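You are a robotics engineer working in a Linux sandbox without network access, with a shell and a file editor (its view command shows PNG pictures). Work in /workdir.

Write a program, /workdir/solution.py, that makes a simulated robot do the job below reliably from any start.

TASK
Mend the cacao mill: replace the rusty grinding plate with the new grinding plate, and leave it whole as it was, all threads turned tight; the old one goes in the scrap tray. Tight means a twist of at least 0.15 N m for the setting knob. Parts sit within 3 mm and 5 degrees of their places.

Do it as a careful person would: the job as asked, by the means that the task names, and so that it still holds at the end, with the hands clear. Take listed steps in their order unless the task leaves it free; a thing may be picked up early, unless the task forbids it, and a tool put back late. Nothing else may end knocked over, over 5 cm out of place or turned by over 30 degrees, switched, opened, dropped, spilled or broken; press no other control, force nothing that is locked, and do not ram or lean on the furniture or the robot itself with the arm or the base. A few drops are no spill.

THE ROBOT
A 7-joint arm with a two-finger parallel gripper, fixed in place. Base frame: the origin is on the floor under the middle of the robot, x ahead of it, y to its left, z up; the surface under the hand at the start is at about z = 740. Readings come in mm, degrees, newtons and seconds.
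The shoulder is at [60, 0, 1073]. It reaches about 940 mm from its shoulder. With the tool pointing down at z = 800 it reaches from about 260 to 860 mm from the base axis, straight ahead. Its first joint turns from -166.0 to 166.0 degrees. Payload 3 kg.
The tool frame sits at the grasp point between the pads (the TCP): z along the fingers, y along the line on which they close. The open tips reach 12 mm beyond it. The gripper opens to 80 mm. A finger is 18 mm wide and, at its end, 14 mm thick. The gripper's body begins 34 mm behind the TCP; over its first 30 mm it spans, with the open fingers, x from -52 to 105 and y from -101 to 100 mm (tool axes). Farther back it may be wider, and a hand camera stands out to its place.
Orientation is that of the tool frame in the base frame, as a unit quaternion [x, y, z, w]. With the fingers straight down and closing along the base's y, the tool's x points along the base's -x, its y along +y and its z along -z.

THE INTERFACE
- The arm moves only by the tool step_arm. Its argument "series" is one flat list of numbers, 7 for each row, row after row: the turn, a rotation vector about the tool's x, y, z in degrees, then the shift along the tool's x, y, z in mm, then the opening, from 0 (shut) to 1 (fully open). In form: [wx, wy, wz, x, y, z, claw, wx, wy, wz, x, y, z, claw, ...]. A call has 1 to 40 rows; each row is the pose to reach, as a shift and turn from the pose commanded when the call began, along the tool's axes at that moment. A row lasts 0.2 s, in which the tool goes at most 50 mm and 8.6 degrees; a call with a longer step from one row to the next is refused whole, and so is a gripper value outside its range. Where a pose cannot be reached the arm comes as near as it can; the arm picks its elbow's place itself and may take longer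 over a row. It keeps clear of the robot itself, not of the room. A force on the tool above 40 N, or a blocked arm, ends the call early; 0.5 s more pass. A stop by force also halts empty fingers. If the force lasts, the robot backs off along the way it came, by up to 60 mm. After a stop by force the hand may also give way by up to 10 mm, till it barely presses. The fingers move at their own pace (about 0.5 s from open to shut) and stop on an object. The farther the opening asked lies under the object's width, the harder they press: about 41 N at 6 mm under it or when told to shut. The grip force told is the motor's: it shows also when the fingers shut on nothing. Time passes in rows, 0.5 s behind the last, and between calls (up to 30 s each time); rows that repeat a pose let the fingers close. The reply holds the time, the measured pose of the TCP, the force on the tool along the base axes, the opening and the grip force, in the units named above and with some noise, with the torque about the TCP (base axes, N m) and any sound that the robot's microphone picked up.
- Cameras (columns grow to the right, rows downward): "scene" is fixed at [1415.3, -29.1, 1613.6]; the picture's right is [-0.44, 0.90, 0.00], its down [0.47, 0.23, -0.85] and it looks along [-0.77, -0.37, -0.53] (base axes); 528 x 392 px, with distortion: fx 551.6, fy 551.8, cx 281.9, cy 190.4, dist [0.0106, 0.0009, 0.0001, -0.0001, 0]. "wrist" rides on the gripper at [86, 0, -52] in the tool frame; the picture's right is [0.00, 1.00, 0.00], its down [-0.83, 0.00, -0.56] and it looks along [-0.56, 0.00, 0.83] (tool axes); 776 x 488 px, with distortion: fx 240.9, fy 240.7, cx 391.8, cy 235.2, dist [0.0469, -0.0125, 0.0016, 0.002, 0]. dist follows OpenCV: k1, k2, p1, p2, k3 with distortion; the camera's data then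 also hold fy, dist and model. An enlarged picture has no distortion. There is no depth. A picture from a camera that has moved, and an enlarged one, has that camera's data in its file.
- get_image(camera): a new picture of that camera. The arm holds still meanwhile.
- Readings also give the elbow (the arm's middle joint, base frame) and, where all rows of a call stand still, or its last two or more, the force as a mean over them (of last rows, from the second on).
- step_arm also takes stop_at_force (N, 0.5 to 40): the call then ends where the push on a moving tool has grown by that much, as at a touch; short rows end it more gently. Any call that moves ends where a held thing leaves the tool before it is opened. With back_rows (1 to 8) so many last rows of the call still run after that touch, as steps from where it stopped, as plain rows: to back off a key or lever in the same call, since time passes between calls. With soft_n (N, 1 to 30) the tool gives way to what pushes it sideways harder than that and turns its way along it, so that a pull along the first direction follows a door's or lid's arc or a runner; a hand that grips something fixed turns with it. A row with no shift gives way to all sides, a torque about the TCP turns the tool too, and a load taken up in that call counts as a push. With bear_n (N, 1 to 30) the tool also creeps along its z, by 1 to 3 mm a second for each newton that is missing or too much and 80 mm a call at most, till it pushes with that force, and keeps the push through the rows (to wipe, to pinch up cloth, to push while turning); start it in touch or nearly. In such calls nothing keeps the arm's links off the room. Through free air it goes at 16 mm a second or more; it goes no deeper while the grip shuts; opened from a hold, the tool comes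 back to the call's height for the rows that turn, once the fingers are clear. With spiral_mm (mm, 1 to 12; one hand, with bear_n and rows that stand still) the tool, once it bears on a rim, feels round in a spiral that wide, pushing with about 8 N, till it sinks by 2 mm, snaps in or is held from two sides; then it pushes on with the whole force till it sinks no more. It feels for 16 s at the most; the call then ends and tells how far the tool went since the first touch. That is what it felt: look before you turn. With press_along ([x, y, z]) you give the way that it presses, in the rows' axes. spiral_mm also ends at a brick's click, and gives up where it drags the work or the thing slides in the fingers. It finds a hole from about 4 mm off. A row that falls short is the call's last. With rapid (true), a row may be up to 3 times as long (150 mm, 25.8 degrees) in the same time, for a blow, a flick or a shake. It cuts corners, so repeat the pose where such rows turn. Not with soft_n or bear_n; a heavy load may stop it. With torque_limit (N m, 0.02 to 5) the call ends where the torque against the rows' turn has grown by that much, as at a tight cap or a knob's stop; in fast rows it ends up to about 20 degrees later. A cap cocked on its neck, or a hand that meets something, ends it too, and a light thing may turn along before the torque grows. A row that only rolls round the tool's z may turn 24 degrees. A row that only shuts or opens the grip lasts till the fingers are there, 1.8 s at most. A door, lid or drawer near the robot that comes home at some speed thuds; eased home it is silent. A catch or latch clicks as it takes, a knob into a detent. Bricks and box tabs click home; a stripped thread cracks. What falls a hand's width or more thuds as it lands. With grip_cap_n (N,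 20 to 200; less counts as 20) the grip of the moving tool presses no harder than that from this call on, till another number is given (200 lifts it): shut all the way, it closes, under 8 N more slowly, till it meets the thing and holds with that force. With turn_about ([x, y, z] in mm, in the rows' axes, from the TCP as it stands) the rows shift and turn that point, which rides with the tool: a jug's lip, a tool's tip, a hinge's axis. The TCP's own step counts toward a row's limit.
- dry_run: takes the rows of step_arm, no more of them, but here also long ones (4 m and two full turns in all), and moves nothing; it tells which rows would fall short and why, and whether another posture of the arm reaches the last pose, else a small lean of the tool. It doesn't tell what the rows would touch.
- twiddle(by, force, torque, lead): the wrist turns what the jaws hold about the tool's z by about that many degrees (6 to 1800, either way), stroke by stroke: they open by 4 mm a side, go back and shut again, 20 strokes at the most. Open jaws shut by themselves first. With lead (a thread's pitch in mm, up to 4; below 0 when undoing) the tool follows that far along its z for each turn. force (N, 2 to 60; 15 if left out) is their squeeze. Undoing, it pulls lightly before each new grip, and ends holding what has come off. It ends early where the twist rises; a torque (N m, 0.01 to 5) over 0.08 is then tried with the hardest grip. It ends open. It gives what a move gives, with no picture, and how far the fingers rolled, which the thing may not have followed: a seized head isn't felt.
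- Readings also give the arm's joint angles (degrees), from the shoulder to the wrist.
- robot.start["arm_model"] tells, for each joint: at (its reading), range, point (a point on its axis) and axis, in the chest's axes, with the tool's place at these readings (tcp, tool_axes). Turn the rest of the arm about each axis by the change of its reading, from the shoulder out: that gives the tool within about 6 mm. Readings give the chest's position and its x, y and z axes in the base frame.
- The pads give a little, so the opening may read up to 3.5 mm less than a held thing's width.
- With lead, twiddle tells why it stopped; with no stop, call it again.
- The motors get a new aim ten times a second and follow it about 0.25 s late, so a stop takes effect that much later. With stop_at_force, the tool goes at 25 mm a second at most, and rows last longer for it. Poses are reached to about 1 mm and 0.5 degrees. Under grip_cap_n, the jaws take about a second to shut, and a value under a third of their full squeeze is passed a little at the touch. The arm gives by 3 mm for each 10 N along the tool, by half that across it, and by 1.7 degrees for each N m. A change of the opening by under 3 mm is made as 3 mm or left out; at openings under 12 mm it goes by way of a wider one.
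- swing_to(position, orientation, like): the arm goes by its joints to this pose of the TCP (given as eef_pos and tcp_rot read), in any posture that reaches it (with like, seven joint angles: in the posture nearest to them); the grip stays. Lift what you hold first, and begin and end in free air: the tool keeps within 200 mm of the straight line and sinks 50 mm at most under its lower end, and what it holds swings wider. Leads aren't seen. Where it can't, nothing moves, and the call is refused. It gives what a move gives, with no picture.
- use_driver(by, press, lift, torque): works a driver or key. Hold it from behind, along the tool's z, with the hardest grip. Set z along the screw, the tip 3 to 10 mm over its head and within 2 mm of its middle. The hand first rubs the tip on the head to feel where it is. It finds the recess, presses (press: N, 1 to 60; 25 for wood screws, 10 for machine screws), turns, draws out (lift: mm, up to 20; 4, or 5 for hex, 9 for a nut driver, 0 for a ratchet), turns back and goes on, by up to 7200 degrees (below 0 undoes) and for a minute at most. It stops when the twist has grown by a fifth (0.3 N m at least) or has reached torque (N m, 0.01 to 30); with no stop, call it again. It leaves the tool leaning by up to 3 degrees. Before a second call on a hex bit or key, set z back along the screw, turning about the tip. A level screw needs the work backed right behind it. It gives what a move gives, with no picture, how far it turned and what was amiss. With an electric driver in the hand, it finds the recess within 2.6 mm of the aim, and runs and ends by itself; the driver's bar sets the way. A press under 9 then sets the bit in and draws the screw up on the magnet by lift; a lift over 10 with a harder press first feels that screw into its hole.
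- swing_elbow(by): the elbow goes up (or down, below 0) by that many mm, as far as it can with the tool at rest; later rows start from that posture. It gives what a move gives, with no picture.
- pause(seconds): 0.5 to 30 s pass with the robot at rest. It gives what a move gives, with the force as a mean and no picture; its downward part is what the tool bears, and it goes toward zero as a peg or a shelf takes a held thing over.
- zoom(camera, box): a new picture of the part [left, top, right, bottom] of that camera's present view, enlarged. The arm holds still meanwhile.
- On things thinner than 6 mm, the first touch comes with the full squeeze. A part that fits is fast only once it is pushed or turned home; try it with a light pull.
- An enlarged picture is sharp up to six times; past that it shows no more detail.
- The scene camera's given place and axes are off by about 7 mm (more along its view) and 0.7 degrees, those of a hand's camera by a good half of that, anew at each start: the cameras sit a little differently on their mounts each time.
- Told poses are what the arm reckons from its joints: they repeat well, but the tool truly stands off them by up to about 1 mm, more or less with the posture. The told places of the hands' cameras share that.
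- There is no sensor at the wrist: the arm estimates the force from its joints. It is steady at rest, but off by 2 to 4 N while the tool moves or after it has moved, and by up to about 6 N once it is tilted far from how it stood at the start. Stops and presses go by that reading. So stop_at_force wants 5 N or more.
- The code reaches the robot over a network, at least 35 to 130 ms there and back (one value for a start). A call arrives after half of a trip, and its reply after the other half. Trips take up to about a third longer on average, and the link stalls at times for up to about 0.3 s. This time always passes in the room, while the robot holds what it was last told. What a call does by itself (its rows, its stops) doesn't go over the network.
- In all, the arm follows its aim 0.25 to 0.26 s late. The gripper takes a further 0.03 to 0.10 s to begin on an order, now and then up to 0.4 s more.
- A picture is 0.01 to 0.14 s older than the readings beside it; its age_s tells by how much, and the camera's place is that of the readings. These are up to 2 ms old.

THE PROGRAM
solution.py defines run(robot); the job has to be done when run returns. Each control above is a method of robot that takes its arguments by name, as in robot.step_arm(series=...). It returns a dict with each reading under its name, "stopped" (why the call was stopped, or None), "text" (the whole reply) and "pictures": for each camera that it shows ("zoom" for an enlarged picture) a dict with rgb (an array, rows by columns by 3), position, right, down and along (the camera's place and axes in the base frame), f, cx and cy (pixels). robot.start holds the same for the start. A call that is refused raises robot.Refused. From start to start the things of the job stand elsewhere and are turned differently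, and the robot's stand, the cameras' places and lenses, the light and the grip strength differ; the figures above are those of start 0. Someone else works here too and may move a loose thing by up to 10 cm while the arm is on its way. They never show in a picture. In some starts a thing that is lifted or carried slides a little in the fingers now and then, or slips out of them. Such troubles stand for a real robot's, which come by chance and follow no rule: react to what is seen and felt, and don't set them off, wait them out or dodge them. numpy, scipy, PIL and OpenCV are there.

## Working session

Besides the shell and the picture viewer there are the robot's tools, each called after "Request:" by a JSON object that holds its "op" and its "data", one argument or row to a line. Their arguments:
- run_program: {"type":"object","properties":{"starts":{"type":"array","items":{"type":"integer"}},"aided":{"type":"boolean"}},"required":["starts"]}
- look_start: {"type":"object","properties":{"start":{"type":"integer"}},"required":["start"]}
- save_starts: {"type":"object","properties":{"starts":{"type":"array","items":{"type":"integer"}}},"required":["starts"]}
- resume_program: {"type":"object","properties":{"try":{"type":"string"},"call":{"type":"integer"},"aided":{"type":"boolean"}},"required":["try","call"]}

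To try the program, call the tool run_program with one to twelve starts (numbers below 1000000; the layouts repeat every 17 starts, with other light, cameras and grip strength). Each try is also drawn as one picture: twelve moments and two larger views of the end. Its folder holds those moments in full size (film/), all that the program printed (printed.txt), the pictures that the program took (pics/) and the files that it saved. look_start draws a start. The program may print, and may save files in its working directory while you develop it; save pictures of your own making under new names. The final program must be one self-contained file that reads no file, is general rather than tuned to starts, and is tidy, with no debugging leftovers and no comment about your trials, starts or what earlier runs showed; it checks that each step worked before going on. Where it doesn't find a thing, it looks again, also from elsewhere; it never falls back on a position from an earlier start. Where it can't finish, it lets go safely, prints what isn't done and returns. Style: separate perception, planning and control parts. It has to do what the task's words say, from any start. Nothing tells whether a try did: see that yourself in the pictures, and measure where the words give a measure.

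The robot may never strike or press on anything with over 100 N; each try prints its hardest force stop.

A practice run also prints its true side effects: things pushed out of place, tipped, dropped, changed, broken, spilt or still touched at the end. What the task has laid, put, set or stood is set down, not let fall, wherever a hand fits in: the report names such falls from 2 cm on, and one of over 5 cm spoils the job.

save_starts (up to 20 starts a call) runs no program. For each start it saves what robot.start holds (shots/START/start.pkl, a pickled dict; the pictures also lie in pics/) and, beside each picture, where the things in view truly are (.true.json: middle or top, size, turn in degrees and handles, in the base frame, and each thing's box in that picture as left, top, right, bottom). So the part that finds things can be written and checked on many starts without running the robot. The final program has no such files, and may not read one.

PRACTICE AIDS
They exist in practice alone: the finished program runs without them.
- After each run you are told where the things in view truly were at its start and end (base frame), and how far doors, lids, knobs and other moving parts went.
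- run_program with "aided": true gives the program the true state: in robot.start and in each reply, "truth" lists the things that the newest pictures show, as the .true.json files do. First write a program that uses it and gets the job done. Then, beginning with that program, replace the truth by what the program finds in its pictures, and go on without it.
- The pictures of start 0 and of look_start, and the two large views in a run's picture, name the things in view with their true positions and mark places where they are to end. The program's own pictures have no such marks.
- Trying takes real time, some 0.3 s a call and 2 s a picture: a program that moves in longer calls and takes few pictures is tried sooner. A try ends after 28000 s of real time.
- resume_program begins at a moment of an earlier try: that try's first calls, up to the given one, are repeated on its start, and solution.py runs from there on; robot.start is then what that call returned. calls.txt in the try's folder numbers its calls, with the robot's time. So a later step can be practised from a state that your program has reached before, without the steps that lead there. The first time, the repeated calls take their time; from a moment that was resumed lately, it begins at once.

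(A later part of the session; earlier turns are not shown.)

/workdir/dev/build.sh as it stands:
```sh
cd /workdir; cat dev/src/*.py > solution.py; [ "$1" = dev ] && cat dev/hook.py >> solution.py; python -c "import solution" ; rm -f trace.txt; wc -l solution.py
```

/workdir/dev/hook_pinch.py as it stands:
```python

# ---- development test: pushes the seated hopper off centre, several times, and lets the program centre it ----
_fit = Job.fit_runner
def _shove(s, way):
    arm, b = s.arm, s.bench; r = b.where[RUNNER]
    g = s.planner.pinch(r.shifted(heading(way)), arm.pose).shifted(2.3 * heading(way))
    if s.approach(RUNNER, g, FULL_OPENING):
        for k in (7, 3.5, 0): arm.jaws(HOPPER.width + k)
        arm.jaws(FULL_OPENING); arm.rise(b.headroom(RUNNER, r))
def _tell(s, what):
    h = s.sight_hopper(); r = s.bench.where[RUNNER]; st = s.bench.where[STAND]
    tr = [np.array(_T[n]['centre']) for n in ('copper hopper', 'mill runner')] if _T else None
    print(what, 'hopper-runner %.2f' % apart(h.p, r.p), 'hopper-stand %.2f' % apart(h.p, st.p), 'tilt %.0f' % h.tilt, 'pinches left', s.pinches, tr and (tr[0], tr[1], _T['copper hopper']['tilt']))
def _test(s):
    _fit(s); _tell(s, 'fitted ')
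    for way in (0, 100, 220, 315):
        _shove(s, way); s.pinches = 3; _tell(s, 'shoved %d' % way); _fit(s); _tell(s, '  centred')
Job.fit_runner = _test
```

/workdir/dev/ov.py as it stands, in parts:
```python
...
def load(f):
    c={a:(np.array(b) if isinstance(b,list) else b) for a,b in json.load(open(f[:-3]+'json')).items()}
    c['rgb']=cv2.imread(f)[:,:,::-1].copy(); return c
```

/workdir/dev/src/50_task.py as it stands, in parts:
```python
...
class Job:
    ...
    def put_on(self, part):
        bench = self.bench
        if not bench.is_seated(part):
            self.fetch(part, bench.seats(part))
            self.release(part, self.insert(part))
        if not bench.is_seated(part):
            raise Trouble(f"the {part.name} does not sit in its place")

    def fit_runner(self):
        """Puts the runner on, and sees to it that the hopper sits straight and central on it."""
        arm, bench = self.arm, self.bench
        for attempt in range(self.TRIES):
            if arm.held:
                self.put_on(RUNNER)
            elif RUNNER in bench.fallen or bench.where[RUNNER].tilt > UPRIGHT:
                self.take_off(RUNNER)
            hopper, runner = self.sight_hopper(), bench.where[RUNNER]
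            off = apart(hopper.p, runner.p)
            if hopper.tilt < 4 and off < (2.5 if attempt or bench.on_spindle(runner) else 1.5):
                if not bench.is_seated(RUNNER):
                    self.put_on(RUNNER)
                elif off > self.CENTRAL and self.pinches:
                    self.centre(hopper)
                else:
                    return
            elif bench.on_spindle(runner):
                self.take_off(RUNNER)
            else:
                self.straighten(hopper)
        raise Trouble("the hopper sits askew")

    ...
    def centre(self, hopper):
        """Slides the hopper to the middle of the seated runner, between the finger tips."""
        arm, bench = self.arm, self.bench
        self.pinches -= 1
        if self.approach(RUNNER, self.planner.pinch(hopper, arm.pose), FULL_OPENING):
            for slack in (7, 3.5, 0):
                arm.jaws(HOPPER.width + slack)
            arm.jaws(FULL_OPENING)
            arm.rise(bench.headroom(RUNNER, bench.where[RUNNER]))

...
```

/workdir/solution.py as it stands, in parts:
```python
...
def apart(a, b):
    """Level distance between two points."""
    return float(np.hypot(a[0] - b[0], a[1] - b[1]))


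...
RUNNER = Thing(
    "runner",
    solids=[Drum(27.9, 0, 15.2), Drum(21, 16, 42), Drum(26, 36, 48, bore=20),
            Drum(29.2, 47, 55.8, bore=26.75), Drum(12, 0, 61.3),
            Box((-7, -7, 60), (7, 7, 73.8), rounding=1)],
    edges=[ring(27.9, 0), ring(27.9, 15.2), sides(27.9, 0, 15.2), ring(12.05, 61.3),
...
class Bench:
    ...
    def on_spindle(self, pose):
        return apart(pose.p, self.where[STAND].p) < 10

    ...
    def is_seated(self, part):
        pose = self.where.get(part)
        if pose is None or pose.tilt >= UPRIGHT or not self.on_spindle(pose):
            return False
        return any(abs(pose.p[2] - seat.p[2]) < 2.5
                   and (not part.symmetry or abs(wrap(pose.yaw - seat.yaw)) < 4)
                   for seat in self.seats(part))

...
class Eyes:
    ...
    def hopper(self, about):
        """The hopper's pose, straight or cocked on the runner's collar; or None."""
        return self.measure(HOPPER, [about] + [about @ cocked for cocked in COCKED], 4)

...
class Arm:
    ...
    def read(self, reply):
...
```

Request:
{"op": "run_program", "data": {
  "starts": [615,612,613],
  "aided": true
}}

```text
start 615: the program ran to its end; ended at 1270 s after 683 calls; force stops 0; side effects: none; picture: runs/066_start615/film.png
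truly, at the start (base frame, mm): grinding plate middle [693.0, 25.0, 760.0], turned 136.0 degrees; mill runner middle [793.0, 133.0, 851.0], turned -135.0 degrees; copper hopper middle [793.0, 133.0, 850.0], turned -135.0 degrees; mill crank middle [765.0, 105.0, 898.0], turned -135.0 degrees; setting knob middle [793.0, 133.0, 905.0], turned -135.0 degrees; rusty grinding plate middle [793.0, 133.0, 806.0], turned -135.0 degrees; scrap top [567.0, -37.0, 756.0], turned -135.0 degrees
truly, at the end (base frame, mm): grinding plate middle [793.0, 132.0, 806.0], turned 135.0 degrees; mill runner middle [793.0, 133.0, 851.0], turned -134.0 degrees; copper hopper middle [794.0, 132.0, 850.0], turned -134.0 degrees; mill crank middle [765.0, 105.0, 899.0], turned -136.0 degrees; setting knob middle [793.0, 133.0, 904.0], turned -103.0 degrees; rusty grinding plate middle [578.0, -26.0, 764.0], turned 170.0 degrees; scrap top [567.0, -37.0, 756.0], turned -135.0 degrees; cacao mill stand middle [793.0, 133.0, 830.0], turned -135.0 degrees; cacao mill work board middle [765.0, 161.0, 746.0], turned -135.0 degrees; leaflet middle [899.0, -109.0, 873.0], turned -136.0 degrees
Done: find the mill, the tray and the new plate
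Done: unscrew the setting knob
Done: take off the crank
Done: take off the runner and hopper
Done: put the rusty plate in the scrap tray
Done: fit the new plate
fitted  hopper-runner 0.41 hopper-stand 0.63 tilt 0 pinches left 3 (array([793., 133., 850.]), array([793., 133., 851.]), 0)
shoved 0 hopper-runner 1.73 hopper-stand 1.48 tilt 0 pinches left 3 (array([795., 133., 850.]), array([793., 133., 851.]), 0)
  centred hopper-runner 0.47 hopper-stand 0.32 tilt 0 pinches left 2 (array([793., 133., 850.]), array([793., 133., 851.]), 0)
shoved 100 hopper-runner 0.78 hopper-stand 0.59 tilt 0 pinches left 3 (array([793., 134., 850.]), array([793., 133., 851.]), 0)
  centred hopper-runner 0.80 hopper-stand 0.66 tilt 0 pinches left 3 (array([793., 134., 850.]), array([793., 133., 851.]), 0)
shoved 220 hopper-runner 2.60 hopper-stand 3.10 tilt 0 pinches left 3 (array([791., 132., 850.]), array([793., 133., 851.]), 0)
  centred hopper-runner 1.03 hopper-stand 1.39 tilt 0 pinches left 2 (array([793., 132., 850.]), array([793., 133., 851.]), 0)
shoved 315 hopper-runner 2.42 hopper-stand 2.68 tilt 0 pinches left 3 (array([794., 131., 850.]), array([793., 133., 851.]), 0)
  centred hopper-runner 0.89 hopper-stand 1.08 tilt 0 pinches left 2 (array([794., 132., 850.]), array([793., 133., 851.]), 0)
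Done: fit the runner and hopper
Done: fit the crank
Done: screw the setting knob tight
Done: see that the rusty plate is still in the tray

start 612: the program ran to its end; ended at 1150 s after 595 calls; force stops 0; side effects: none; picture: runs/066_start612/film.png
truly, at the start (base frame, mm): grinding plate middle [469.0, -557.0, 760.0], turned -30.0 degrees; mill runner middle [605.0, -467.0, 851.0], turned -180.0 degrees; copper hopper middle [605.0, -467.0, 850.0], turned -180.0 degrees; mill crank middle [565.0, -467.0, 898.0], turned -180.0 degrees; setting knob middle [605.0, -467.0, 905.0], turned -180.0 degrees; rusty grinding plate middle [605.0, -467.0, 806.0], turned -180.0 degrees; scrap top [325.0, -427.0, 756.0], turned -180.0 degrees; folded teal t-shirt middle [32.0, -413.0, 771.0], turned -179.0 degrees; scrap tray middle [325.0, -427.0, 762.0], turned -180.0 degrees; folded white t-shirt middle [35.0, -411.0, 750.0], turned 179.0 degrees; yellow t-shirt middle [49.0, -660.0, 768.0], its own corners (two of the hem, then the upper outer ends) [[67.0, -597.0, 742.0], [-20.0, -626.0, 742.0], [-47.0, -656.0, 741.0], [132.0, -616.0, 741.0]], the middle of its top edge [28.0, -760.0, 742.0], 20% lying open
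truly, at the end (base frame, mm): grinding plate middle [605.0, -466.0, 806.0], turned 0.0 degrees; mill runner middle [605.0, -466.0, 851.0], turned -179.0 degrees; copper hopper middle [606.0, -466.0, 850.0], turned -179.0 degrees; mill crank middle [566.0, -466.0, 899.0], turned 179.0 degrees; setting knob middle [605.0, -467.0, 904.0], turned 179.0 degrees; rusty grinding plate middle [341.0, -427.0, 764.0], turned 130.0 degrees; scrap top [325.0, -427.0, 756.0], turned -180.0 degrees; cacao mill stand middle [605.0, -467.0, 830.0], turned -180.0 degrees; cacao mill work board middle [605.0, -427.0, 746.0], turned -180.0 degrees
Done: find the mill, the tray and the new plate
Done: unscrew the setting knob
Done: take off the crank
Done: take off the runner and hopper
Done: put the rusty plate in the scrap tray
Done: fit the new plate
fitted  hopper-runner 0.49 hopper-stand 1.40 tilt 0 pinches left 3 (array([ 605., -466.,  850.]), array([ 605., -466.,  851.]), 0)
shoved 0 hopper-runner 2.11 hopper-stand 2.50 tilt 0 pinches left 3 (array([ 607., -466.,  850.]), array([ 605., -466.,  851.]), 0)
  centred hopper-runner 0.89 hopper-stand 1.18 tilt 0 pinches left 2 (array([ 606., -466.,  850.]), array([ 605., -466.,  851.]), 0)
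shoved 100 hopper-runner 2.56 hopper-stand 3.35 tilt 0 pinches left 3 (array([ 605., -464.,  850.]), array([ 605., -466.,  851.]), 0)
  centred hopper-runner 1.04 hopper-stand 1.19 tilt 0 pinches left 3 (array([ 606., -468.,  850.]), array([ 605., -466.,  851.]), 0)
shoved 220 hopper-runner 1.61 hopper-stand 0.76 tilt 0 pinches left 3 (array([ 605., -468.,  850.]), array([ 605., -466.,  851.]), 0)
  centred hopper-runner 0.74 hopper-stand 1.43 tilt 0 pinches left 2 (array([ 606., -466.,  850.]), array([ 605., -466.,  851.]), 0)
shoved 315 hopper-runner 1.00 hopper-stand 1.37 tilt 0 pinches left 3 (array([ 607., -466.,  850.]), array([ 605., -466.,  851.]), 0)
  centred hopper-runner 1.10 hopper-stand 1.39 tilt 0 pinches left 3 (array([ 607., -466.,  850.]), array([ 605., -466.,  851.]), 0)
Done: fit the runner and hopper
Done: fit the crank
Done: screw the setting knob tight
Done: see that the rusty plate is still in the tray

start 613: the program ran to its end; ended at 1230 s after 655 calls; force stops 0; side effects: none; picture: runs/066_start613/film.png
truly, at the start (base frame, mm): grinding plate middle [638.0, 185.0, 755.0], turned -44.0 degrees; mill runner middle [783.0, 95.0, 851.0], turned 90.0 degrees; copper hopper middle [783.0, 95.0, 850.0], turned 90.0 degrees; mill crank middle [783.0, 135.0, 898.0], turned 90.0 degrees; setting knob middle [783.0, 95.0, 905.0], turned 90.0 degrees; rusty grinding plate middle [783.0, 95.0, 806.0], turned 90.0 degrees; scrap top [823.0, 375.0, 756.0], turned 90.0 degrees; leaflet middle [469.0, 210.0, 873.0], turned 91.0 degrees
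truly, at the end (base frame, mm): grinding plate middle [782.0, 94.0, 806.0], turned -90.0 degrees; mill runner middle [782.0, 94.0, 851.0], turned 91.0 degrees; copper hopper middle [782.0, 93.0, 850.0], turned 91.0 degrees; mill crank middle [783.0, 133.0, 899.0], turned 89.0 degrees; setting knob middle [783.0, 95.0, 904.0], turned 75.0 degrees; rusty grinding plate middle [806.0, 375.0, 764.0], turned -160.0 degrees; scrap top [823.0, 375.0, 756.0], turned 90.0 degrees; cacao mill stand middle [783.0, 95.0, 830.0], turned 90.0 degrees; cacao mill work board middle [823.0, 95.0, 746.0], turned 90.0 degrees; leaflet middle [469.0, 210.0, 873.0], turned 91.0 degrees
Done: find the mill, the tray and the new plate
Done: unscrew the setting knob
Done: take off the crank
Done: take off the runner and hopper
Setback: the rusty plate needs a new grip to reach the tray
Done: put the rusty plate in the scrap tray
Done: fit the new plate
fitted  hopper-runner 0.69 hopper-stand 1.19 tilt 0 pinches left 3 (array([782.,  94., 850.]), array([782.,  95., 851.]), 0)
shoved 0 hopper-runner 1.30 hopper-stand 1.42 tilt 0 pinches left 3 (array([783.,  94., 850.]), array([782.,  95., 851.]), 0)
  centred hopper-runner 0.28 hopper-stand 0.54 tilt 0 pinches left 1 (array([782.,  94., 850.]), array([782.,  95., 851.]), 0)
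shoved 100 hopper-runner 0.74 hopper-stand 0.53 tilt 0 pinches left 3 (array([782.,  95., 850.]), array([782.,  95., 851.]), 0)
  centred hopper-runner 0.77 hopper-stand 0.49 tilt 0 pinches left 3 (array([782.,  95., 850.]), array([782.,  95., 851.]), 0)
shoved 220 hopper-runner 2.46 hopper-stand 3.14 tilt 0 pinches left 3 (array([780.,  94., 850.]), array([782.,  95., 851.]), 0)
  centred hopper-runner 1.83 hopper-stand 2.45 tilt 0 pinches left 0 (array([781.,  94., 850.]), array([782.,  95., 851.]), 0)
shoved 315 hopper-runner 2.58 hopper-stand 3.09 tilt 0 pinches left 3 (array([782.,  92., 850.]), array([782.,  95., 851.]), 0)
  centred hopper-runner 0.86 hopper-stand 1.34 tilt 0 pinches left 2 (array([782.,  94., 850.]), array([782.,  95., 851.]), 0)
Done: fit the runner and hopper
Done: fit the crank
Done: screw the setting knob tight
Done: see that the rusty plate is still in the tray
```

```bash
cd /workdir && wc -l solution.py && python3 - <<'EOF'
import pickle,numpy as np
from scipy.spatial.transform import Rotation as Ro
for n in (613,615,612):
    st,rec=pickle.load(open(f'runs/066_start{n}/rec.pkl','rb')); print(n)
    T={}; pend=None
    for i,(m,k,r) in enumerate(rec):
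        for t in r.get('truth',[]): T[t['name']]=t
        if m=='step_arm' and abs(k['series'][-1]*80-59)<.01 and len(k['series'])==28:
            R=Ro.from_quat(r['tcp_rot']).as_matrix()
            print(' ',i,'t %.0f'%r['t'],'tcp',r['eef_pos'],'y',R[:2,1].round(2),'open',r['opening'],'grip',r['finger_force'],'F',r['ft_force'],'prev open',rec[i-1][2]['opening'],rec[i-2][2]['opening'])
EOF
grep -n "measure hopper\|measure runner\|feel\|  at" runs/066_start613/trace.txt | awk '$2>690 || $3>690' | sed -n 1,5p >/dev/null; awk '$1>740 && $1<900' runs/066_start613/trace.txt | cut -c1-130 | head -70
```

```text
2342 solution.py
613
  330 t 657 tcp [784.3, 93.9, 876.4] y [-1. -0.] open 59.7 grip 0.1 F [-0.2, 1.5, 0.1] prev open 62.3 65.4
  350 t 682 tcp [781.3, 92.7, 876.3] y [-0.82  0.57] open 59.7 grip 0.1 F [0.3, -1.0, -0.1] prev open 62.3 65.4
  372 t 709 tcp [781.2, 92.9, 877.0] y [-0.91  0.42] open 59.7 grip 0.0 F [1.4, -0.1, -0.9] prev open 62.3 65.4
  393 t 735 tcp [780.3, 94.5, 877.5] y [-0.15  0.99] open 59.7 grip 0.0 F [2.0, -1.0, -1.1] prev open 62.3 65.4
  412 t 759 tcp [778.7, 91.3, 876.4] y [0.77 0.64] open 59.7 grip 0.0 F [0.8, -1.5, 0.2] prev open 62.3 65.4
  432 t 783 tcp [780.1, 93.4, 877.4] y [0.89 0.45] open 59.7 grip 0.0 F [0.5, 1.8, 1.8] prev open 62.3 65.4
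  446 t 802 tcp [780.6, 93.0, 877.2] y [0.88 0.48] open 59.7 grip 0.0 F [-0.5, -0.9, -0.9] prev open 62.3 65.4
  468 t 829 tcp [780.3, 93.0, 876.8] y [0.88 0.48] open 59.7 grip 0.1 F [-0.6, 0.3, -0.7] prev open 62.3 65.4
  488 t 857 tcp [782.8, 91.3, 877.6] y [-0.72  0.7 ] open 59.7 grip 0.0 F [0.9, -1.3, -0.1] prev open 62.3 65.4
  509 t 883 tcp [780.3, 92.1, 876.4] y [-0.09  1.  ] open 59.7 grip 0.0 F [0.4, 0.8, 1.1] prev open 62.3 65.4
615
  265 t 569 tcp [795.1, 132.6, 877.5] y [-1.  0.] open 58.7 grip 0.0 F [0.2, -0.5, -1.1] prev open 62.7 65.7
  289 t 600 tcp [793.3, 131.8, 878.0] y [-0.97  0.24] open 58.7 grip 0.1 F [-0.4, 0.2, -0.5] prev open 62.7 65.7
  309 t 628 tcp [792.6, 134.1, 878.2] y [-0.19  0.98] open 58.7 grip 0.1 F [0.1, 0.4, 0.7] prev open 62.7 65.7
  331 t 659 tcp [791.0, 130.4, 877.9] y [0.79 0.62] open 58.7 grip 0.0 F [-0.5, 0.3, -0.8] prev open 62.7 65.7
  512 t 927 tcp [792.7, 131.0, 877.9] y [0.64 0.77] open 58.9 grip 0.1 F [-0.3, 0.5, -1.2] prev open 62.0 65.9
  536 t 959 tcp [795.1, 129.7, 877.9] y [-0.7   0.71] open 58.9 grip 0.1 F [0.2, 0.0, 0.6] prev open 62.0 65.9
  556 t 985 tcp [793.3, 131.3, 878.0] y [-0.28  0.96] open 58.9 grip 0.0 F [-0.7, 1.4, -0.6] prev open 62.0 65.9
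612
  288 t 617 tcp [607.2, -464.8, 877.3] y [ 1.   -0.01] open 59.0 grip 0.4 F [-1.5, -2.2, -0.1] prev open 61.9 65.9
  312 t 646 tcp [605.2, -465.0, 877.2] y [0.98 0.18] open 59.0 grip 0.1 F [1.3, -1.5, 0.8] prev open 61.9 65.9
  336 t 678 tcp [603.1, -463.2, 877.3] y [-0.17  0.99] open 59.0 grip 0.5 F [0.4, -0.6, 0.4] prev open 61.9 65.9
  421 t 804 tcp [603.6, -466.4, 877.2] y [0.76 0.66] open 59.0 grip 0.0 F [0.2, -1.1, -0.1] prev open 63.0 65.9
  445 t 835 tcp [604.7, -465.4, 876.7] y [0.19 0.98] open 59.0 grip 0.1 F [0.5, -0.2, -0.7] prev open 63.0 65.9
  461 t 857 tcp [606.7, -467.2, 877.3] y [-0.71  0.7 ] open 59.0 grip 0.1 F [-0.5, 0.0, 1.1] prev open 63.0 65.9
 745.7   at [778.6  91.2 982. ] [-50.  -0.   0.] q [ 24.  39. -24.  78.  16.  66.  49.] gap 167
 745.7   measure runner err [-1.6 -2.2  1.8] yaw -0.2 tilt 0/0 sup 0.72 #102
 751.4   feel True [ 0.4 -0.1  0. ] [ 0.3 -2.3  0.1]
 752.4   measure runner err [-1.6 -2.2  1.2] yaw -0.7 tilt 0/0 sup 0.71 #103
 763.1   measure runner err [-1.5 -2.1  1.5] yaw -0.7 tilt 0/0 sup 0.67 #104
 763.1   measure hopper err [-1.7 -2.1  0.6] yaw 0.0 tilt 0/0 sup 0.89 #105
 763.1   measure runner err [-1.5 -2.1  1.6] yaw -0.7 tilt 0/0 sup 0.68 #106
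 763.1   measure hopper err [-1.7 -2.1  0.5] yaw -0.0 tilt 0/0 sup 0.89 #107
 767.6   at [780.9  93.3 983.3] [-65.   0.   0.] q [ 25.  39. -24.  78.  16.  66.  63.] gap 169
 767.6   measure runner err [-1.8 -2.   1.8] yaw -1.9 tilt 0/0 sup 0.65 #108
 773.1   feel True [-0.4  0.3 -0.3] [-0.2  1.   0.2]
 777.9   measure runner err [-1.7 -1.9  1.4] yaw 0.2 tilt 0/0 sup 0.75 #109
 787.3   measure runner err [-1.6 -1.9  1.7] yaw -1.2 tilt 0/0 sup 0.65 #110
 787.3   measure hopper err [-1.8 -2.   0.6] yaw 0.0 tilt 0/0 sup 0.90 #111
 790.0   at [780.3  92.1 982.6] [-63.  -0.  -0.] q [ 25.  40. -25.  77.  17.  67.  62.] gap 168
 790.0   measure runner err [-1.5 -2.1  1.8] yaw -0.2 tilt 0/0 sup 0.65 #112
 795.5   feel True [ 0.1 -0.  -0.4] [-0.1 -0.9 -0.3]
 796.4   measure runner err [-1.4 -2.1  1.5] yaw 0.6 tilt 0/0 sup 0.75 #113
 806.3   measure runner err [-1.6 -1.9  1.6] yaw -1.1 tilt 0/0 sup 0.66 #114
 806.3   measure hopper err [-2.2 -1.7  0.5] yaw 0.0 tilt 0/0 sup 0.89 #115
 809.5   at [780.3  93.1 983.7] [-63.   0.   0.] q [ 26.  39. -26.  78.  18.  66.  61.] gap 168
 809.5   measure runner err [-1.7 -2.   1.7] yaw -1.3 tilt 0/0 sup 0.68 #116
 815.0   feel True [ 0.1 -0.5 -0.1] [1.1 0.8 0.4]
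 819.8   measure runner err [-1.7 -2.   1.4] yaw 0.4 tilt 0/0 sup 0.76 #117
 833.3   measure runner err [-1.5 -1.9  1.6] yaw -1.2 tilt 0/0 sup 0.66 #118
 833.3   measure hopper err [-2.1 -1.7  0.5] yaw 0.0 tilt 0/0 sup 0.90 #119
 833.3   measure runner err [-1.5 -1.9  1.6] yaw -1.7 tilt 0/0 sup 0.66 #120
 833.3   measure hopper err [-2.1 -1.8  0.6] yaw 0.0 tilt 0/0 sup 0.89 #121
 840.7   at [782.2  92.7 983.3] [45. -0. -0.] q [ 13.  37.  -8.  77.   5.  66. -40.] gap 169
 840.7   measure runner err [-0.8 -2.3  1.7] yaw -1.4 tilt 0/0 sup 0.70 #122
 846.6   feel True [ 0.1  0.2 -0.2] [ 0.4 -0.1  0.6]
 847.6   measure runner err [-0.7 -2.1  1.2] yaw -1.1 tilt 0/0 sup 0.69 #123
 861.0   measure runner err [-0.7 -2.2  1.7] yaw -0.4 tilt 0/0 sup 0.65 #124
 861.0   measure hopper err [-0.5 -1.8  0.7] yaw 0.0 tilt 0/0 sup 0.88 #125
 861.0   measure runner err [-0.7 -2.3  2. ] yaw -0.2 tilt 0/0 sup 0.66 #126
 861.0   measure hopper err [-0.5 -1.8  0.7] yaw 0.0 tilt 0/0 sup 0.88 #127
 866.2   at [782.5  93.1 982.3] [ 6. -0.  0.] q [ 17.  38. -14.  77.   9.  66.  -4.] gap 168
 866.2   measure runner err [-1.4 -2.2  2.5] yaw -0.5 tilt 0/0 sup 0.68 #128
 871.8   feel True [ 0.2 -0.3  0.1] [-0.2 -1.3  1.8]
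 873.7   measure runner err [-1.5 -2.6  1.6] yaw -1.0 tilt 0/0 sup 0.69 #129
 887.5   measure runner err [-1.5 -2.2  2.1] yaw -0.6 tilt 0/0 sup 0.70 #130
 887.5   measure hopper err [-1.  -2.1  0.6] yaw -0.0 tilt 0/0 sup 0.89 #131
 887.5   measure runner err [-1.6 -2.2  2.3] yaw -0.3 tilt 0/0 sup 0.68 #132
 887.5   measure hopper err [-1.1 -2.1  0.6] yaw -0.0 tilt 0/0 sup 0.89 #133
 887.5 FETCH crank
 893.8   at [ 782.7 -145.4  823.7] [89. -0. -0.] q [ -11.   51.   -1.   78.    1.   51. -100.] gap 133
 893.8   measure crank NONE true [708.0, -47.0, 775.0] yaw 100.0 tilt 0 sup 0.01 #134
 897.6 FIND crank
 897.6   measure crank NONE true [708.0, -47.0, 775.0] yaw 100.0 tilt 0 sup 0.11 #136
 897.6   measure crank NONE true [708.0, -47.0, 775.0] yaw 100.0 tilt 0 sup 0.12 #137
 897.6   measure crank NONE true [708.0, -47.0, 775.0] yaw 100.0 tilt 0 sup 0.10 #138
 897.6   measure crank NONE true [708.0, -47.0, 775.0] yaw 100.0 tilt 0 sup 0.12 #139
```

```bash
cd /workdir && python3 - <<'EOF'
def sub(f,a,b):
    s=open(f).read(); assert s.count(a)==1,(f,a); open(f,'w').write(s.replace(a,b))
T='dev/src/50_task.py'
sub(T,'''            off = apart(hopper.p, runner.p)
            if hopper.tilt < 4 and off < (2.5 if attempt or bench.on_spindle(runner) else 1.5):
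                if not bench.is_seated(RUNNER):
                    self.put_on(RUNNER)
                elif off > self.CENTRAL and self.pinches:
                    self.centre(hopper)
                else:
                    return
''','''            off = apart(hopper.p, runner.p) if hopper.tilt < 4 else np.inf
            if self.pinches and bench.is_seated(RUNNER) and self.CENTRAL < off < 3.5:
                self.centre(hopper)
            elif off < (2.5 if attempt or bench.on_spindle(runner) else 1.5):
                if bench.is_seated(RUNNER):
                    return
                self.put_on(RUNNER)
''')
sub(T,'for slack in (7, 3.5, 0):','for slack in (8, 4.5, 1, -2.5):')
sub('dev/hook_pinch.py','for k in (7, 3.5, 0)','for k in (8, 4.5, 1, -2.5)')
sub('dev/hook_pinch.py','2.3 * heading','2.0 * heading')
EOF
sh dev/build.sh dev; cat dev/hook_pinch.py >> solution.py; awk 'length>100' dev/src/*.py; python3 -c "import ast;ast.parse(open('solution.py').read())"; sed -n '/def fit_runner/,/sits askew/p' dev/src/50_task.py
```

```text
2323 solution.py
    def fit_runner(self):
        """Puts the runner on, and sees to it that the hopper sits straight and central on it."""
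        arm, bench = self.arm, self.bench
        for attempt in range(self.TRIES):
            if arm.held:
                self.put_on(RUNNER)
            elif RUNNER in bench.fallen or bench.where[RUNNER].tilt > UPRIGHT:
                self.take_off(RUNNER)
            hopper, runner = self.sight_hopper(), bench.where[RUNNER]
            off = apart(hopper.p, runner.p) if hopper.tilt < 4 else np.inf
            if self.pinches and bench.is_seated(RUNNER) and self.CENTRAL < off < 3.5:
                self.centre(hopper)
            elif off < (2.5 if attempt or bench.on_spindle(runner) else 1.5):
                if bench.is_seated(RUNNER):
                    return
                self.put_on(RUNNER)
            elif bench.on_spindle(runner):
                self.take_off(RUNNER)
            else:
                self.straighten(hopper)
        raise Trouble("the hopper sits askew")
```

Request:
{"op": "run_program", "data": {
  "starts": [613,615,600,603,606,609],
  "aided": true
}}

```text
start 613: the program ran to its end; ended at 1301 s after 722 calls; force stops 0; side effects: none; picture: runs/067_start613/film.png
truly, at the start (base frame, mm): grinding plate middle [638.0, 185.0, 755.0], turned -44.0 degrees; mill runner middle [783.0, 95.0, 851.0], turned 90.0 degrees; copper hopper middle [783.0, 95.0, 850.0], turned 90.0 degrees; mill crank middle [783.0, 135.0, 898.0], turned 90.0 degrees; setting knob middle [783.0, 95.0, 905.0], turned 90.0 degrees; rusty grinding plate middle [783.0, 95.0, 806.0], turned 90.0 degrees; scrap top [823.0, 375.0, 756.0], turned 90.0 degrees; leaflet middle [469.0, 210.0, 873.0], turned 91.0 degrees
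truly, at the end (base frame, mm): grinding plate middle [783.0, 94.0, 806.0], turned -90.0 degrees; mill runner middle [783.0, 94.0, 851.0], turned 89.0 degrees; copper hopper middle [783.0, 93.0, 850.0], turned 89.0 degrees; mill crank middle [785.0, 133.0, 899.0], turned 87.0 degrees; setting knob middle [783.0, 95.0, 904.0], turned 81.0 degrees; rusty grinding plate middle [806.0, 375.0, 764.0], turned -150.0 degrees; scrap top [823.0, 375.0, 756.0], turned 90.0 degrees; cacao mill stand middle [783.0, 95.0, 830.0], turned 90.0 degrees; cacao mill work board middle [823.0, 95.0, 746.0], turned 90.0 degrees; leaflet middle [469.0, 210.0, 873.0], turned 91.0 degrees
Done: find the mill, the tray and the new plate
Done: unscrew the setting knob
Done: take off the crank
Done: take off the runner and hopper
Setback: the rusty plate slipped out of the fingers
Setback: the rusty plate needs a new grip to reach the tray
Done: put the rusty plate in the scrap tray
Done: fit the new plate
Setback: the runner slipped out of the fingers
fitted  hopper-runner 0.66 hopper-stand 0.52 tilt 0 pinches left 3 (array([783.,  95., 850.]), array([782.,  95., 851.]), 0)
shoved 0 hopper-runner 2.21 hopper-stand 2.55 tilt 0 pinches left 3 (array([784.,  95., 850.]), array([782.,  95., 851.]), 0)
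  centred hopper-runner 0.20 hopper-stand 0.40 tilt 0 pinches left 2 (array([782.,  94., 850.]), array([782.,  95., 851.]), 0)
shoved 100 hopper-runner 0.83 hopper-stand 0.27 tilt 0 pinches left 3 (array([782.,  95., 850.]), array([782.,  95., 851.]), 0)
  centred hopper-runner 0.81 hopper-stand 0.27 tilt 0 pinches left 3 (array([782.,  95., 850.]), array([782.,  95., 851.]), 0)
shoved 220 hopper-runner 2.42 hopper-stand 3.05 tilt 0 pinches left 3 (array([780.,  94., 850.]), array([782.,  95., 851.]), 0)
  centred hopper-runner 1.89 hopper-stand 2.45 tilt 0 pinches left 0 (array([781.,  94., 850.]), array([782.,  95., 851.]), 0)
shoved 315 hopper-runner 2.52 hopper-stand 3.50 tilt 0 pinches left 3 (array([783.,  92., 850.]), array([783.,  94., 851.]), 0)
  centred hopper-runner 0.86 hopper-stand 1.88 tilt 0 pinches left 1 (array([783.,  93., 850.]), array([783.,  94., 851.]), 0)
Done: fit the runner and hopper
Done: fit the crank
Done: screw the setting knob tight
Done: see that the rusty plate is still in the tray

start 615: the program ran to its end; ended at 1057 s after 536 calls; force stops 0; side effects: none; picture: runs/067_start615/film.png
truly, at the start (base frame, mm): grinding plate middle [693.0, 25.0, 760.0], turned 136.0 degrees; mill runner middle [793.0, 133.0, 851.0], turned -135.0 degrees; copper hopper middle [793.0, 133.0, 850.0], turned -135.0 degrees; mill crank middle [765.0, 105.0, 898.0], turned -135.0 degrees; setting knob middle [793.0, 133.0, 905.0], turned -135.0 degrees; rusty grinding plate middle [793.0, 133.0, 806.0], turned -135.0 degrees; scrap top [567.0, -37.0, 756.0], turned -135.0 degrees
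truly, at the end (base frame, mm): grinding plate middle [793.0, 132.0, 806.0], turned 135.0 degrees; mill runner middle [793.0, 132.0, 851.0], turned -131.0 degrees; copper hopper middle [793.0, 132.0, 850.0], turned -130.0 degrees; mill crank middle [767.0, 104.0, 899.0], turned -133.0 degrees; setting knob middle [793.0, 133.0, 904.0], turned -104.0 degrees; rusty grinding plate middle [567.0, -37.0, 764.0], turned 161.0 degrees; scrap top [567.0, -37.0, 756.0], turned -135.0 degrees; cacao mill stand middle [793.0, 133.0, 830.0], turned -135.0 degrees; cacao mill work board middle [765.0, 161.0, 746.0], turned -135.0 degrees; leaflet middle [899.0, -109.0, 873.0], turned -136.0 degrees
Done: find the mill, the tray and the new plate
Done: unscrew the setting knob
Done: take off the crank
Done: take off the runner and hopper
Done: put the rusty plate in the scrap tray
Done: fit the new plate
fitted  hopper-runner 0.28 hopper-stand 0.58 tilt 0 pinches left 3 (array([794., 133., 850.]), array([794., 133., 851.]), 0)
shoved 0 hopper-runner 1.77 hopper-stand 1.96 tilt 0 pinches left 3 (array([795., 133., 850.]), array([794., 133., 851.]), 0)
  centred hopper-runner 0.28 hopper-stand 0.54 tilt 0 pinches left 2 (array([794., 134., 850.]), array([794., 133., 851.]), 0)
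shoved 100 hopper-runner 1.20 hopper-stand 1.70 tilt 0 pinches left 3 (array([794., 135., 850.]), array([794., 133., 851.]), 0)
  centred hopper-runner 1.18 hopper-stand 1.71 tilt 0 pinches left 3 (array([794., 135., 850.]), array([794., 133., 851.]), 0)
shoved 220 hopper-runner 2.46 hopper-stand 1.79 tilt 0 pinches left 3 (array([792., 133., 850.]), array([794., 133., 851.]), 0)
  centred hopper-runner 0.26 hopper-stand 0.20 tilt 0 pinches left 2 (array([794., 133., 850.]), array([794., 133., 851.]), 0)
shoved 315 hopper-runner 2.15 hopper-stand 2.09 tilt 0 pinches left 3 (array([795., 132., 850.]), array([794., 133., 851.]), 0)
  centred hopper-runner 0.49 hopper-stand 0.94 tilt 0 pinches left 2 (array([794., 133., 850.]), array([794., 134., 851.]), 0)
Done: fit the runner and hopper
Done: fit the crank
Done: screw the setting knob tight
Done: see that the rusty plate is still in the tray

start 600: the program ran to its end; ended at 684 s after 364 calls; force stops 0; side effects: none; picture: runs/067_start600/film.png
truly, at the start (base frame, mm): grinding plate middle [650.0, 492.0, 758.0], turned 13.0 degrees; mill runner middle [517.0, 655.0, 851.0], turned -90.0 degrees; copper hopper middle [517.0, 655.0, 850.0], turned -90.0 degrees; mill crank middle [517.0, 615.0, 898.0], turned -90.0 degrees; setting knob middle [517.0, 655.0, 905.0], turned -90.0 degrees; rusty grinding plate middle [517.0, 655.0, 806.0], turned -90.0 degrees; scrap top [477.0, 375.0, 756.0], turned -90.0 degrees; scrap tray middle [477.0, 375.0, 762.0], turned -90.0 degrees; folded teal t-shirt middle [463.0, 82.0, 771.0], turned -89.0 degrees; folded white t-shirt middle [461.0, 85.0, 750.0], turned -91.0 degrees
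truly, at the end (base frame, mm): grinding plate middle [517.0, 654.0, 806.0], turned 0.0 degrees; mill runner middle [517.0, 654.0, 851.0], turned -88.0 degrees; copper hopper middle [517.0, 654.0, 850.0], turned -88.0 degrees; mill crank middle [456.0, 514.0, 775.0], turned 0.0 degrees; setting knob middle [357.0, 614.0, 764.0], turned 143.0 degrees; rusty grinding plate middle [477.0, 390.0, 764.0], turned -140.0 degrees; scrap top [477.0, 375.0, 756.0], turned -90.0 degrees; cacao mill stand middle [517.0, 655.0, 830.0], turned -90.0 degrees; cacao mill work board middle [477.0, 655.0, 746.0], turned -90.0 degrees; leaflet middle [838.0, 618.0, 873.0], turned -83.0 degrees; scrap tray middle [477.0, 375.0, 762.0], turned -90.0 degrees
Done: find the mill, the tray and the new plate
Done: unscrew the setting knob
Done: take off the crank
Done: take off the runner and hopper
Done: put the rusty plate in the scrap tray
Done: fit the new plate
fitted  hopper-runner 0.28 hopper-stand 0.87 tilt 0 pinches left 3 (array([517., 654., 850.]), array([517., 654., 851.]), 0)
shoved 0 hopper-runner 1.59 hopper-stand 1.62 tilt 0 pinches left 3 (array([519., 654., 850.]), array([517., 654., 851.]), 0)
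  centred hopper-runner 0.29 hopper-stand 0.97 tilt 0 pinches left 2 (array([517., 654., 850.]), array([517., 654., 851.]), 0)
Setback: no clear way to centre the hopper
fitted  hopper-runner 0.25 hopper-stand 0.95 tilt 0 pinches left 2 (array([517., 654., 850.]), array([517., 654., 851.]), 0)
Setback: no clear way to centre the hopper
fitted  hopper-runner 0.23 hopper-stand 0.96 tilt 0 pinches left 2 (array([517., 654., 850.]), array([517., 654., 851.]), 0)
Setback: no clear way to centre the hopper
fitted  hopper-runner 0.24 hopper-stand 0.94 tilt 0 pinches left 2 (array([517., 654., 850.]), array([517., 654., 851.]), 0)
Setback: no clear way to centre the hopper
fitted  hopper-runner 0.23 hopper-stand 0.96 tilt 0 pinches left 2 (array([517., 654., 850.]), array([517., 654., 851.]), 0)
Setback: no clear way to centre the hopper
fitted  hopper-runner 0.24 hopper-stand 0.94 tilt 0 pinches left 2 (array([517., 654., 850.]), array([517., 654., 851.]), 0)
Setback: no clear way to centre the hopper
fitted  hopper-runner 0.26 hopper-stand 0.95 tilt 0 pinches left 2 (array([517., 654., 850.]), array([517., 654., 851.]), 0)
Setback: no clear way to centre the hopper
fitted  hopper-runner 0.24 hopper-stand 0.96 tilt 0 pinches left 2 (array([517., 654., 850.]), array([517., 654., 851.]), 0)
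Setback: no clear way to centre the hopper
Stopped: too many setbacks
Not done: fit the runner and hopper; fit the crank; screw the setting knob tight; see that the rusty plate is still in the tray

start 603: the program ran to its end; ended at 1081 s after 571 calls; force stops 0; side effects: none; picture: runs/067_start603/film.png
truly, at the start (base frame, mm): grinding plate middle [370.0, 575.0, 760.0], turned 169.0 degrees; mill runner middle [150.0, 652.0, 851.0], turned -45.0 degrees; copper hopper middle [150.0, 652.0, 850.0], turned -45.0 degrees; mill crank middle [178.0, 624.0, 898.0], turned -45.0 degrees; setting knob middle [150.0, 652.0, 905.0], turned -45.0 degrees; rusty grinding plate middle [150.0, 652.0, 806.0], turned -45.0 degrees; scrap top [320.0, 426.0, 756.0], turned -45.0 degrees
truly, at the end (base frame, mm): grinding plate middle [149.0, 652.0, 806.0], turned -135.0 degrees; mill runner middle [150.0, 652.0, 851.0], turned -43.0 degrees; copper hopper middle [151.0, 652.0, 850.0], turned -44.0 degrees; mill crank middle [178.0, 624.0, 899.0], turned -45.0 degrees; setting knob middle [149.0, 652.0, 904.0], turned 112.0 degrees; rusty grinding plate middle [307.0, 437.0, 764.0], turned -51.0 degrees; scrap top [320.0, 426.0, 756.0], turned -45.0 degrees; cacao mill stand middle [149.0, 652.0, 830.0], turned -45.0 degrees; cacao mill work board middle [121.0, 624.0, 746.0], turned -45.0 degrees; scrap tray middle [320.0, 426.0, 762.0], turned -45.0 degrees
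Done: find the mill, the tray and the new plate
Done: unscrew the setting knob
Done: take off the crank
Done: take off the runner and hopper
Done: put the rusty plate in the scrap tray
Done: fit the new plate
fitted  hopper-runner 0.54 hopper-stand 1.58 tilt 0 pinches left 3 (array([148., 651., 850.]), array([149., 652., 851.]), 0)
shoved 0 hopper-runner 1.27 hopper-stand 0.65 tilt 0 pinches left 3 (array([150., 651., 850.]), array([149., 652., 851.]), 0)
  centred hopper-runner 0.95 hopper-stand 1.86 tilt 0 pinches left 2 (array([148., 652., 850.]), array([149., 652., 851.]), 0)
shoved 100 hopper-runner 2.53 hopper-stand 2.93 tilt 0 pinches left 3 (array([148., 654., 850.]), array([149., 652., 851.]), 0)
  centred hopper-runner 0.77 hopper-stand 1.45 tilt 0 pinches left 2 (array([148., 653., 850.]), array([149., 652., 851.]), 0)
shoved 220 hopper-runner 2.54 hopper-stand 3.83 tilt 0 pinches left 3 (array([146., 650., 850.]), array([149., 651., 851.]), 0)
  centred hopper-runner 0.96 hopper-stand 2.37 tilt 0 pinches left 2 (array([148., 651., 850.]), array([149., 651., 851.]), 0)
shoved 315 hopper-runner 1.32 hopper-stand 1.91 tilt 0 pinches left 3 (array([149., 650., 850.]), array([149., 651., 851.]), 0)
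  centred hopper-runner 0.20 hopper-stand 1.36 tilt 0 pinches left 2 (array([149., 651., 850.]), array([149., 651., 851.]), 0)
Done: fit the runner and hopper
Done: fit the crank
Done: screw the setting knob tight
Done: see that the rusty plate is still in the tray

start 606: the program ran to its end; ended at 1061 s after 561 calls; force stops 0; side effects: none; picture: runs/067_start606/film.png
truly, at the start (base frame, mm): grinding plate middle [469.0, -568.0, 760.0], turned -136.0 degrees; mill runner middle [705.0, -467.0, 851.0], turned 180.0 degrees; copper hopper middle [705.0, -467.0, 850.0], turned 180.0 degrees; mill crank middle [665.0, -467.0, 898.0], turned -180.0 degrees; setting knob middle [705.0, -467.0, 905.0], turned -180.0 degrees; rusty grinding plate middle [705.0, -467.0, 806.0], turned 180.0 degrees; scrap top [425.0, -427.0, 756.0], turned -180.0 degrees; folded teal t-shirt middle [132.0, -413.0, 771.0], turned -179.0 degrees; folded white t-shirt middle [135.0, -411.0, 750.0], turned 179.0 degrees; scrap tray middle [425.0, -427.0, 762.0], turned -180.0 degrees
truly, at the end (base frame, mm): grinding plate middle [705.0, -467.0, 806.0], turned -90.0 degrees; mill runner middle [705.0, -466.0, 851.0], turned -179.0 degrees; copper hopper middle [705.0, -466.0, 850.0], turned -179.0 degrees; mill crank middle [666.0, -466.0, 899.0], turned 179.0 degrees; setting knob middle [705.0, -467.0, 904.0], turned 150.0 degrees; rusty grinding plate middle [441.0, -426.0, 764.0], turned 110.0 degrees; scrap top [425.0, -427.0, 756.0], turned 180.0 degrees; cacao mill stand middle [705.0, -467.0, 830.0], turned 180.0 degrees; cacao mill work board middle [705.0, -427.0, 746.0], turned 180.0 degrees; scrap tray middle [425.0, -427.0,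 762.0], turned 180.0 degrees
Done: find the mill, the tray and the new plate
Done: unscrew the setting knob
Done: take off the crank
Done: take off the runner and hopper
Done: put the rusty plate in the scrap tray
Done: fit the new plate
fitted  hopper-runner 0.45 hopper-stand 1.02 tilt 0 pinches left 3 (array([ 705., -466.,  850.]), array([ 705., -466.,  851.]), 0)
shoved 0 hopper-runner 2.19 hopper-stand 2.68 tilt 0 pinches left 3 (array([ 707., -466.,  850.]), array([ 705., -466.,  851.]), 0)
  centred hopper-runner 0.35 hopper-stand 1.06 tilt 0 pinches left 2 (array([ 706., -466.,  850.]), array([ 705., -466.,  851.]), 0)
shoved 100 hopper-runner 2.44 hopper-stand 3.31 tilt 0 pinches left 3 (array([ 705., -464.,  850.]), array([ 705., -466.,  851.]), 0)
  centred hopper-runner 0.90 hopper-stand 1.66 tilt 0 pinches left 2 (array([ 705., -466.,  850.]), array([ 705., -466.,  851.]), 0)
shoved 220 hopper-runner 1.93 hopper-stand 1.50 tilt 0 pinches left 3 (array([ 703., -467.,  850.]), array([ 705., -466.,  851.]), 0)
  centred hopper-runner 0.31 hopper-stand 0.86 tilt 0 pinches left 2 (array([ 705., -466.,  850.]), array([ 705., -466.,  851.]), 0)
shoved 315 hopper-runner 0.93 hopper-stand 1.24 tilt 0 pinches left 3 (array([ 706., -467.,  850.]), array([ 705., -466.,  851.]), 0)
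  centred hopper-runner 0.96 hopper-stand 1.24 tilt 0 pinches left 3 (array([ 706., -467.,  850.]), array([ 705., -466.,  851.]), 0)
Done: fit the runner and hopper
Setback: the crank needs a new grip
Done: fit the crank
Done: screw the setting knob tight
Done: see that the rusty plate is still in the tray

start 609: the program ran to its end; ended at 1009 s after 535 calls; force stops 0; side effects: none; picture: runs/067_start609/film.png
truly, at the start (base frame, mm): grinding plate middle [766.0, -83.0, 757.0], turned 50.0 degrees; mill runner middle [758.0, 98.0, 851.0], turned -135.0 degrees; copper hopper middle [758.0, 98.0, 850.0], turned -135.0 degrees; mill crank middle [730.0, 69.0, 898.0], turned -135.0 degrees; setting knob middle [758.0, 98.0, 905.0], turned -135.0 degrees; rusty grinding plate middle [758.0, 98.0, 806.0], turned -135.0 degrees; scrap top [532.0, -72.0, 756.0], turned -135.0 degrees; scrap tray middle [532.0, -72.0, 762.0], turned -135.0 degrees
truly, at the end (base frame, mm): grinding plate middle [757.0, 98.0, 806.0], turned 44.0 degrees; mill runner middle [757.0, 97.0, 851.0], turned -133.0 degrees; copper hopper middle [757.0, 97.0, 850.0], turned -134.0 degrees; mill crank middle [730.0, 70.0, 899.0], turned -135.0 degrees; setting knob middle [758.0, 98.0, 904.0], turned -102.0 degrees; rusty grinding plate middle [543.0, -60.0, 764.0], turned -179.0 degrees; scrap top [532.0, -72.0, 756.0], turned -135.0 degrees; cacao mill stand middle [758.0, 98.0, 830.0], turned -135.0 degrees; cacao mill work board middle [730.0, 126.0, 746.0], turned -135.0 degrees
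Done: find the mill, the tray and the new plate
Done: unscrew the setting knob
Done: take off the crank
Done: take off the runner and hopper
Done: put the rusty plate in the scrap tray
Done: fit the new plate
fitted  hopper-runner 0.16 hopper-stand 0.26 tilt 0 pinches left 3 (array([758.,  98., 850.]), array([758.,  98., 851.]), 0)
shoved 0 hopper-runner 0.79 hopper-stand 0.94 tilt 0 pinches left 3 (array([759.,  98., 850.]), array([758.,  98., 851.]), 0)
  centred hopper-runner 0.81 hopper-stand 0.97 tilt 0 pinches left 3 (array([759.,  98., 850.]), array([758.,  98., 851.]), 0)
shoved 100 hopper-runner 2.64 hopper-stand 3.06 tilt 0 pinches left 3 (array([758., 101., 850.]), array([758.,  98., 851.]), 0)
  centred hopper-runner 0.29 hopper-stand 0.79 tilt 0 pinches left 2 (array([758.,  98., 850.]), array([758.,  98., 851.]), 0)
shoved 220 hopper-runner 1.90 hopper-stand 1.67 tilt 1 pinches left 3 (array([756.,  97., 850.]), array([758.,  98., 851.]), 0)
  centred hopper-runner 0.18 hopper-stand 0.53 tilt 0 pinches left 2 (array([758.,  98., 850.]), array([758.,  98., 851.]), 0)
shoved 315 hopper-runner 1.74 hopper-stand 1.57 tilt 0 pinches left 3 (array([759.,  97., 850.]), array([758.,  98., 851.]), 0)
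  centred hopper-runner 0.26 hopper-stand 0.53 tilt 0 pinches left 2 (array([758.,  98., 850.]), array([758.,  98., 851.]), 0)
Done: fit the runner and hopper
Done: fit the crank
Done: screw the setting knob tight
Done: see that the rusty plate is still in the tray
```

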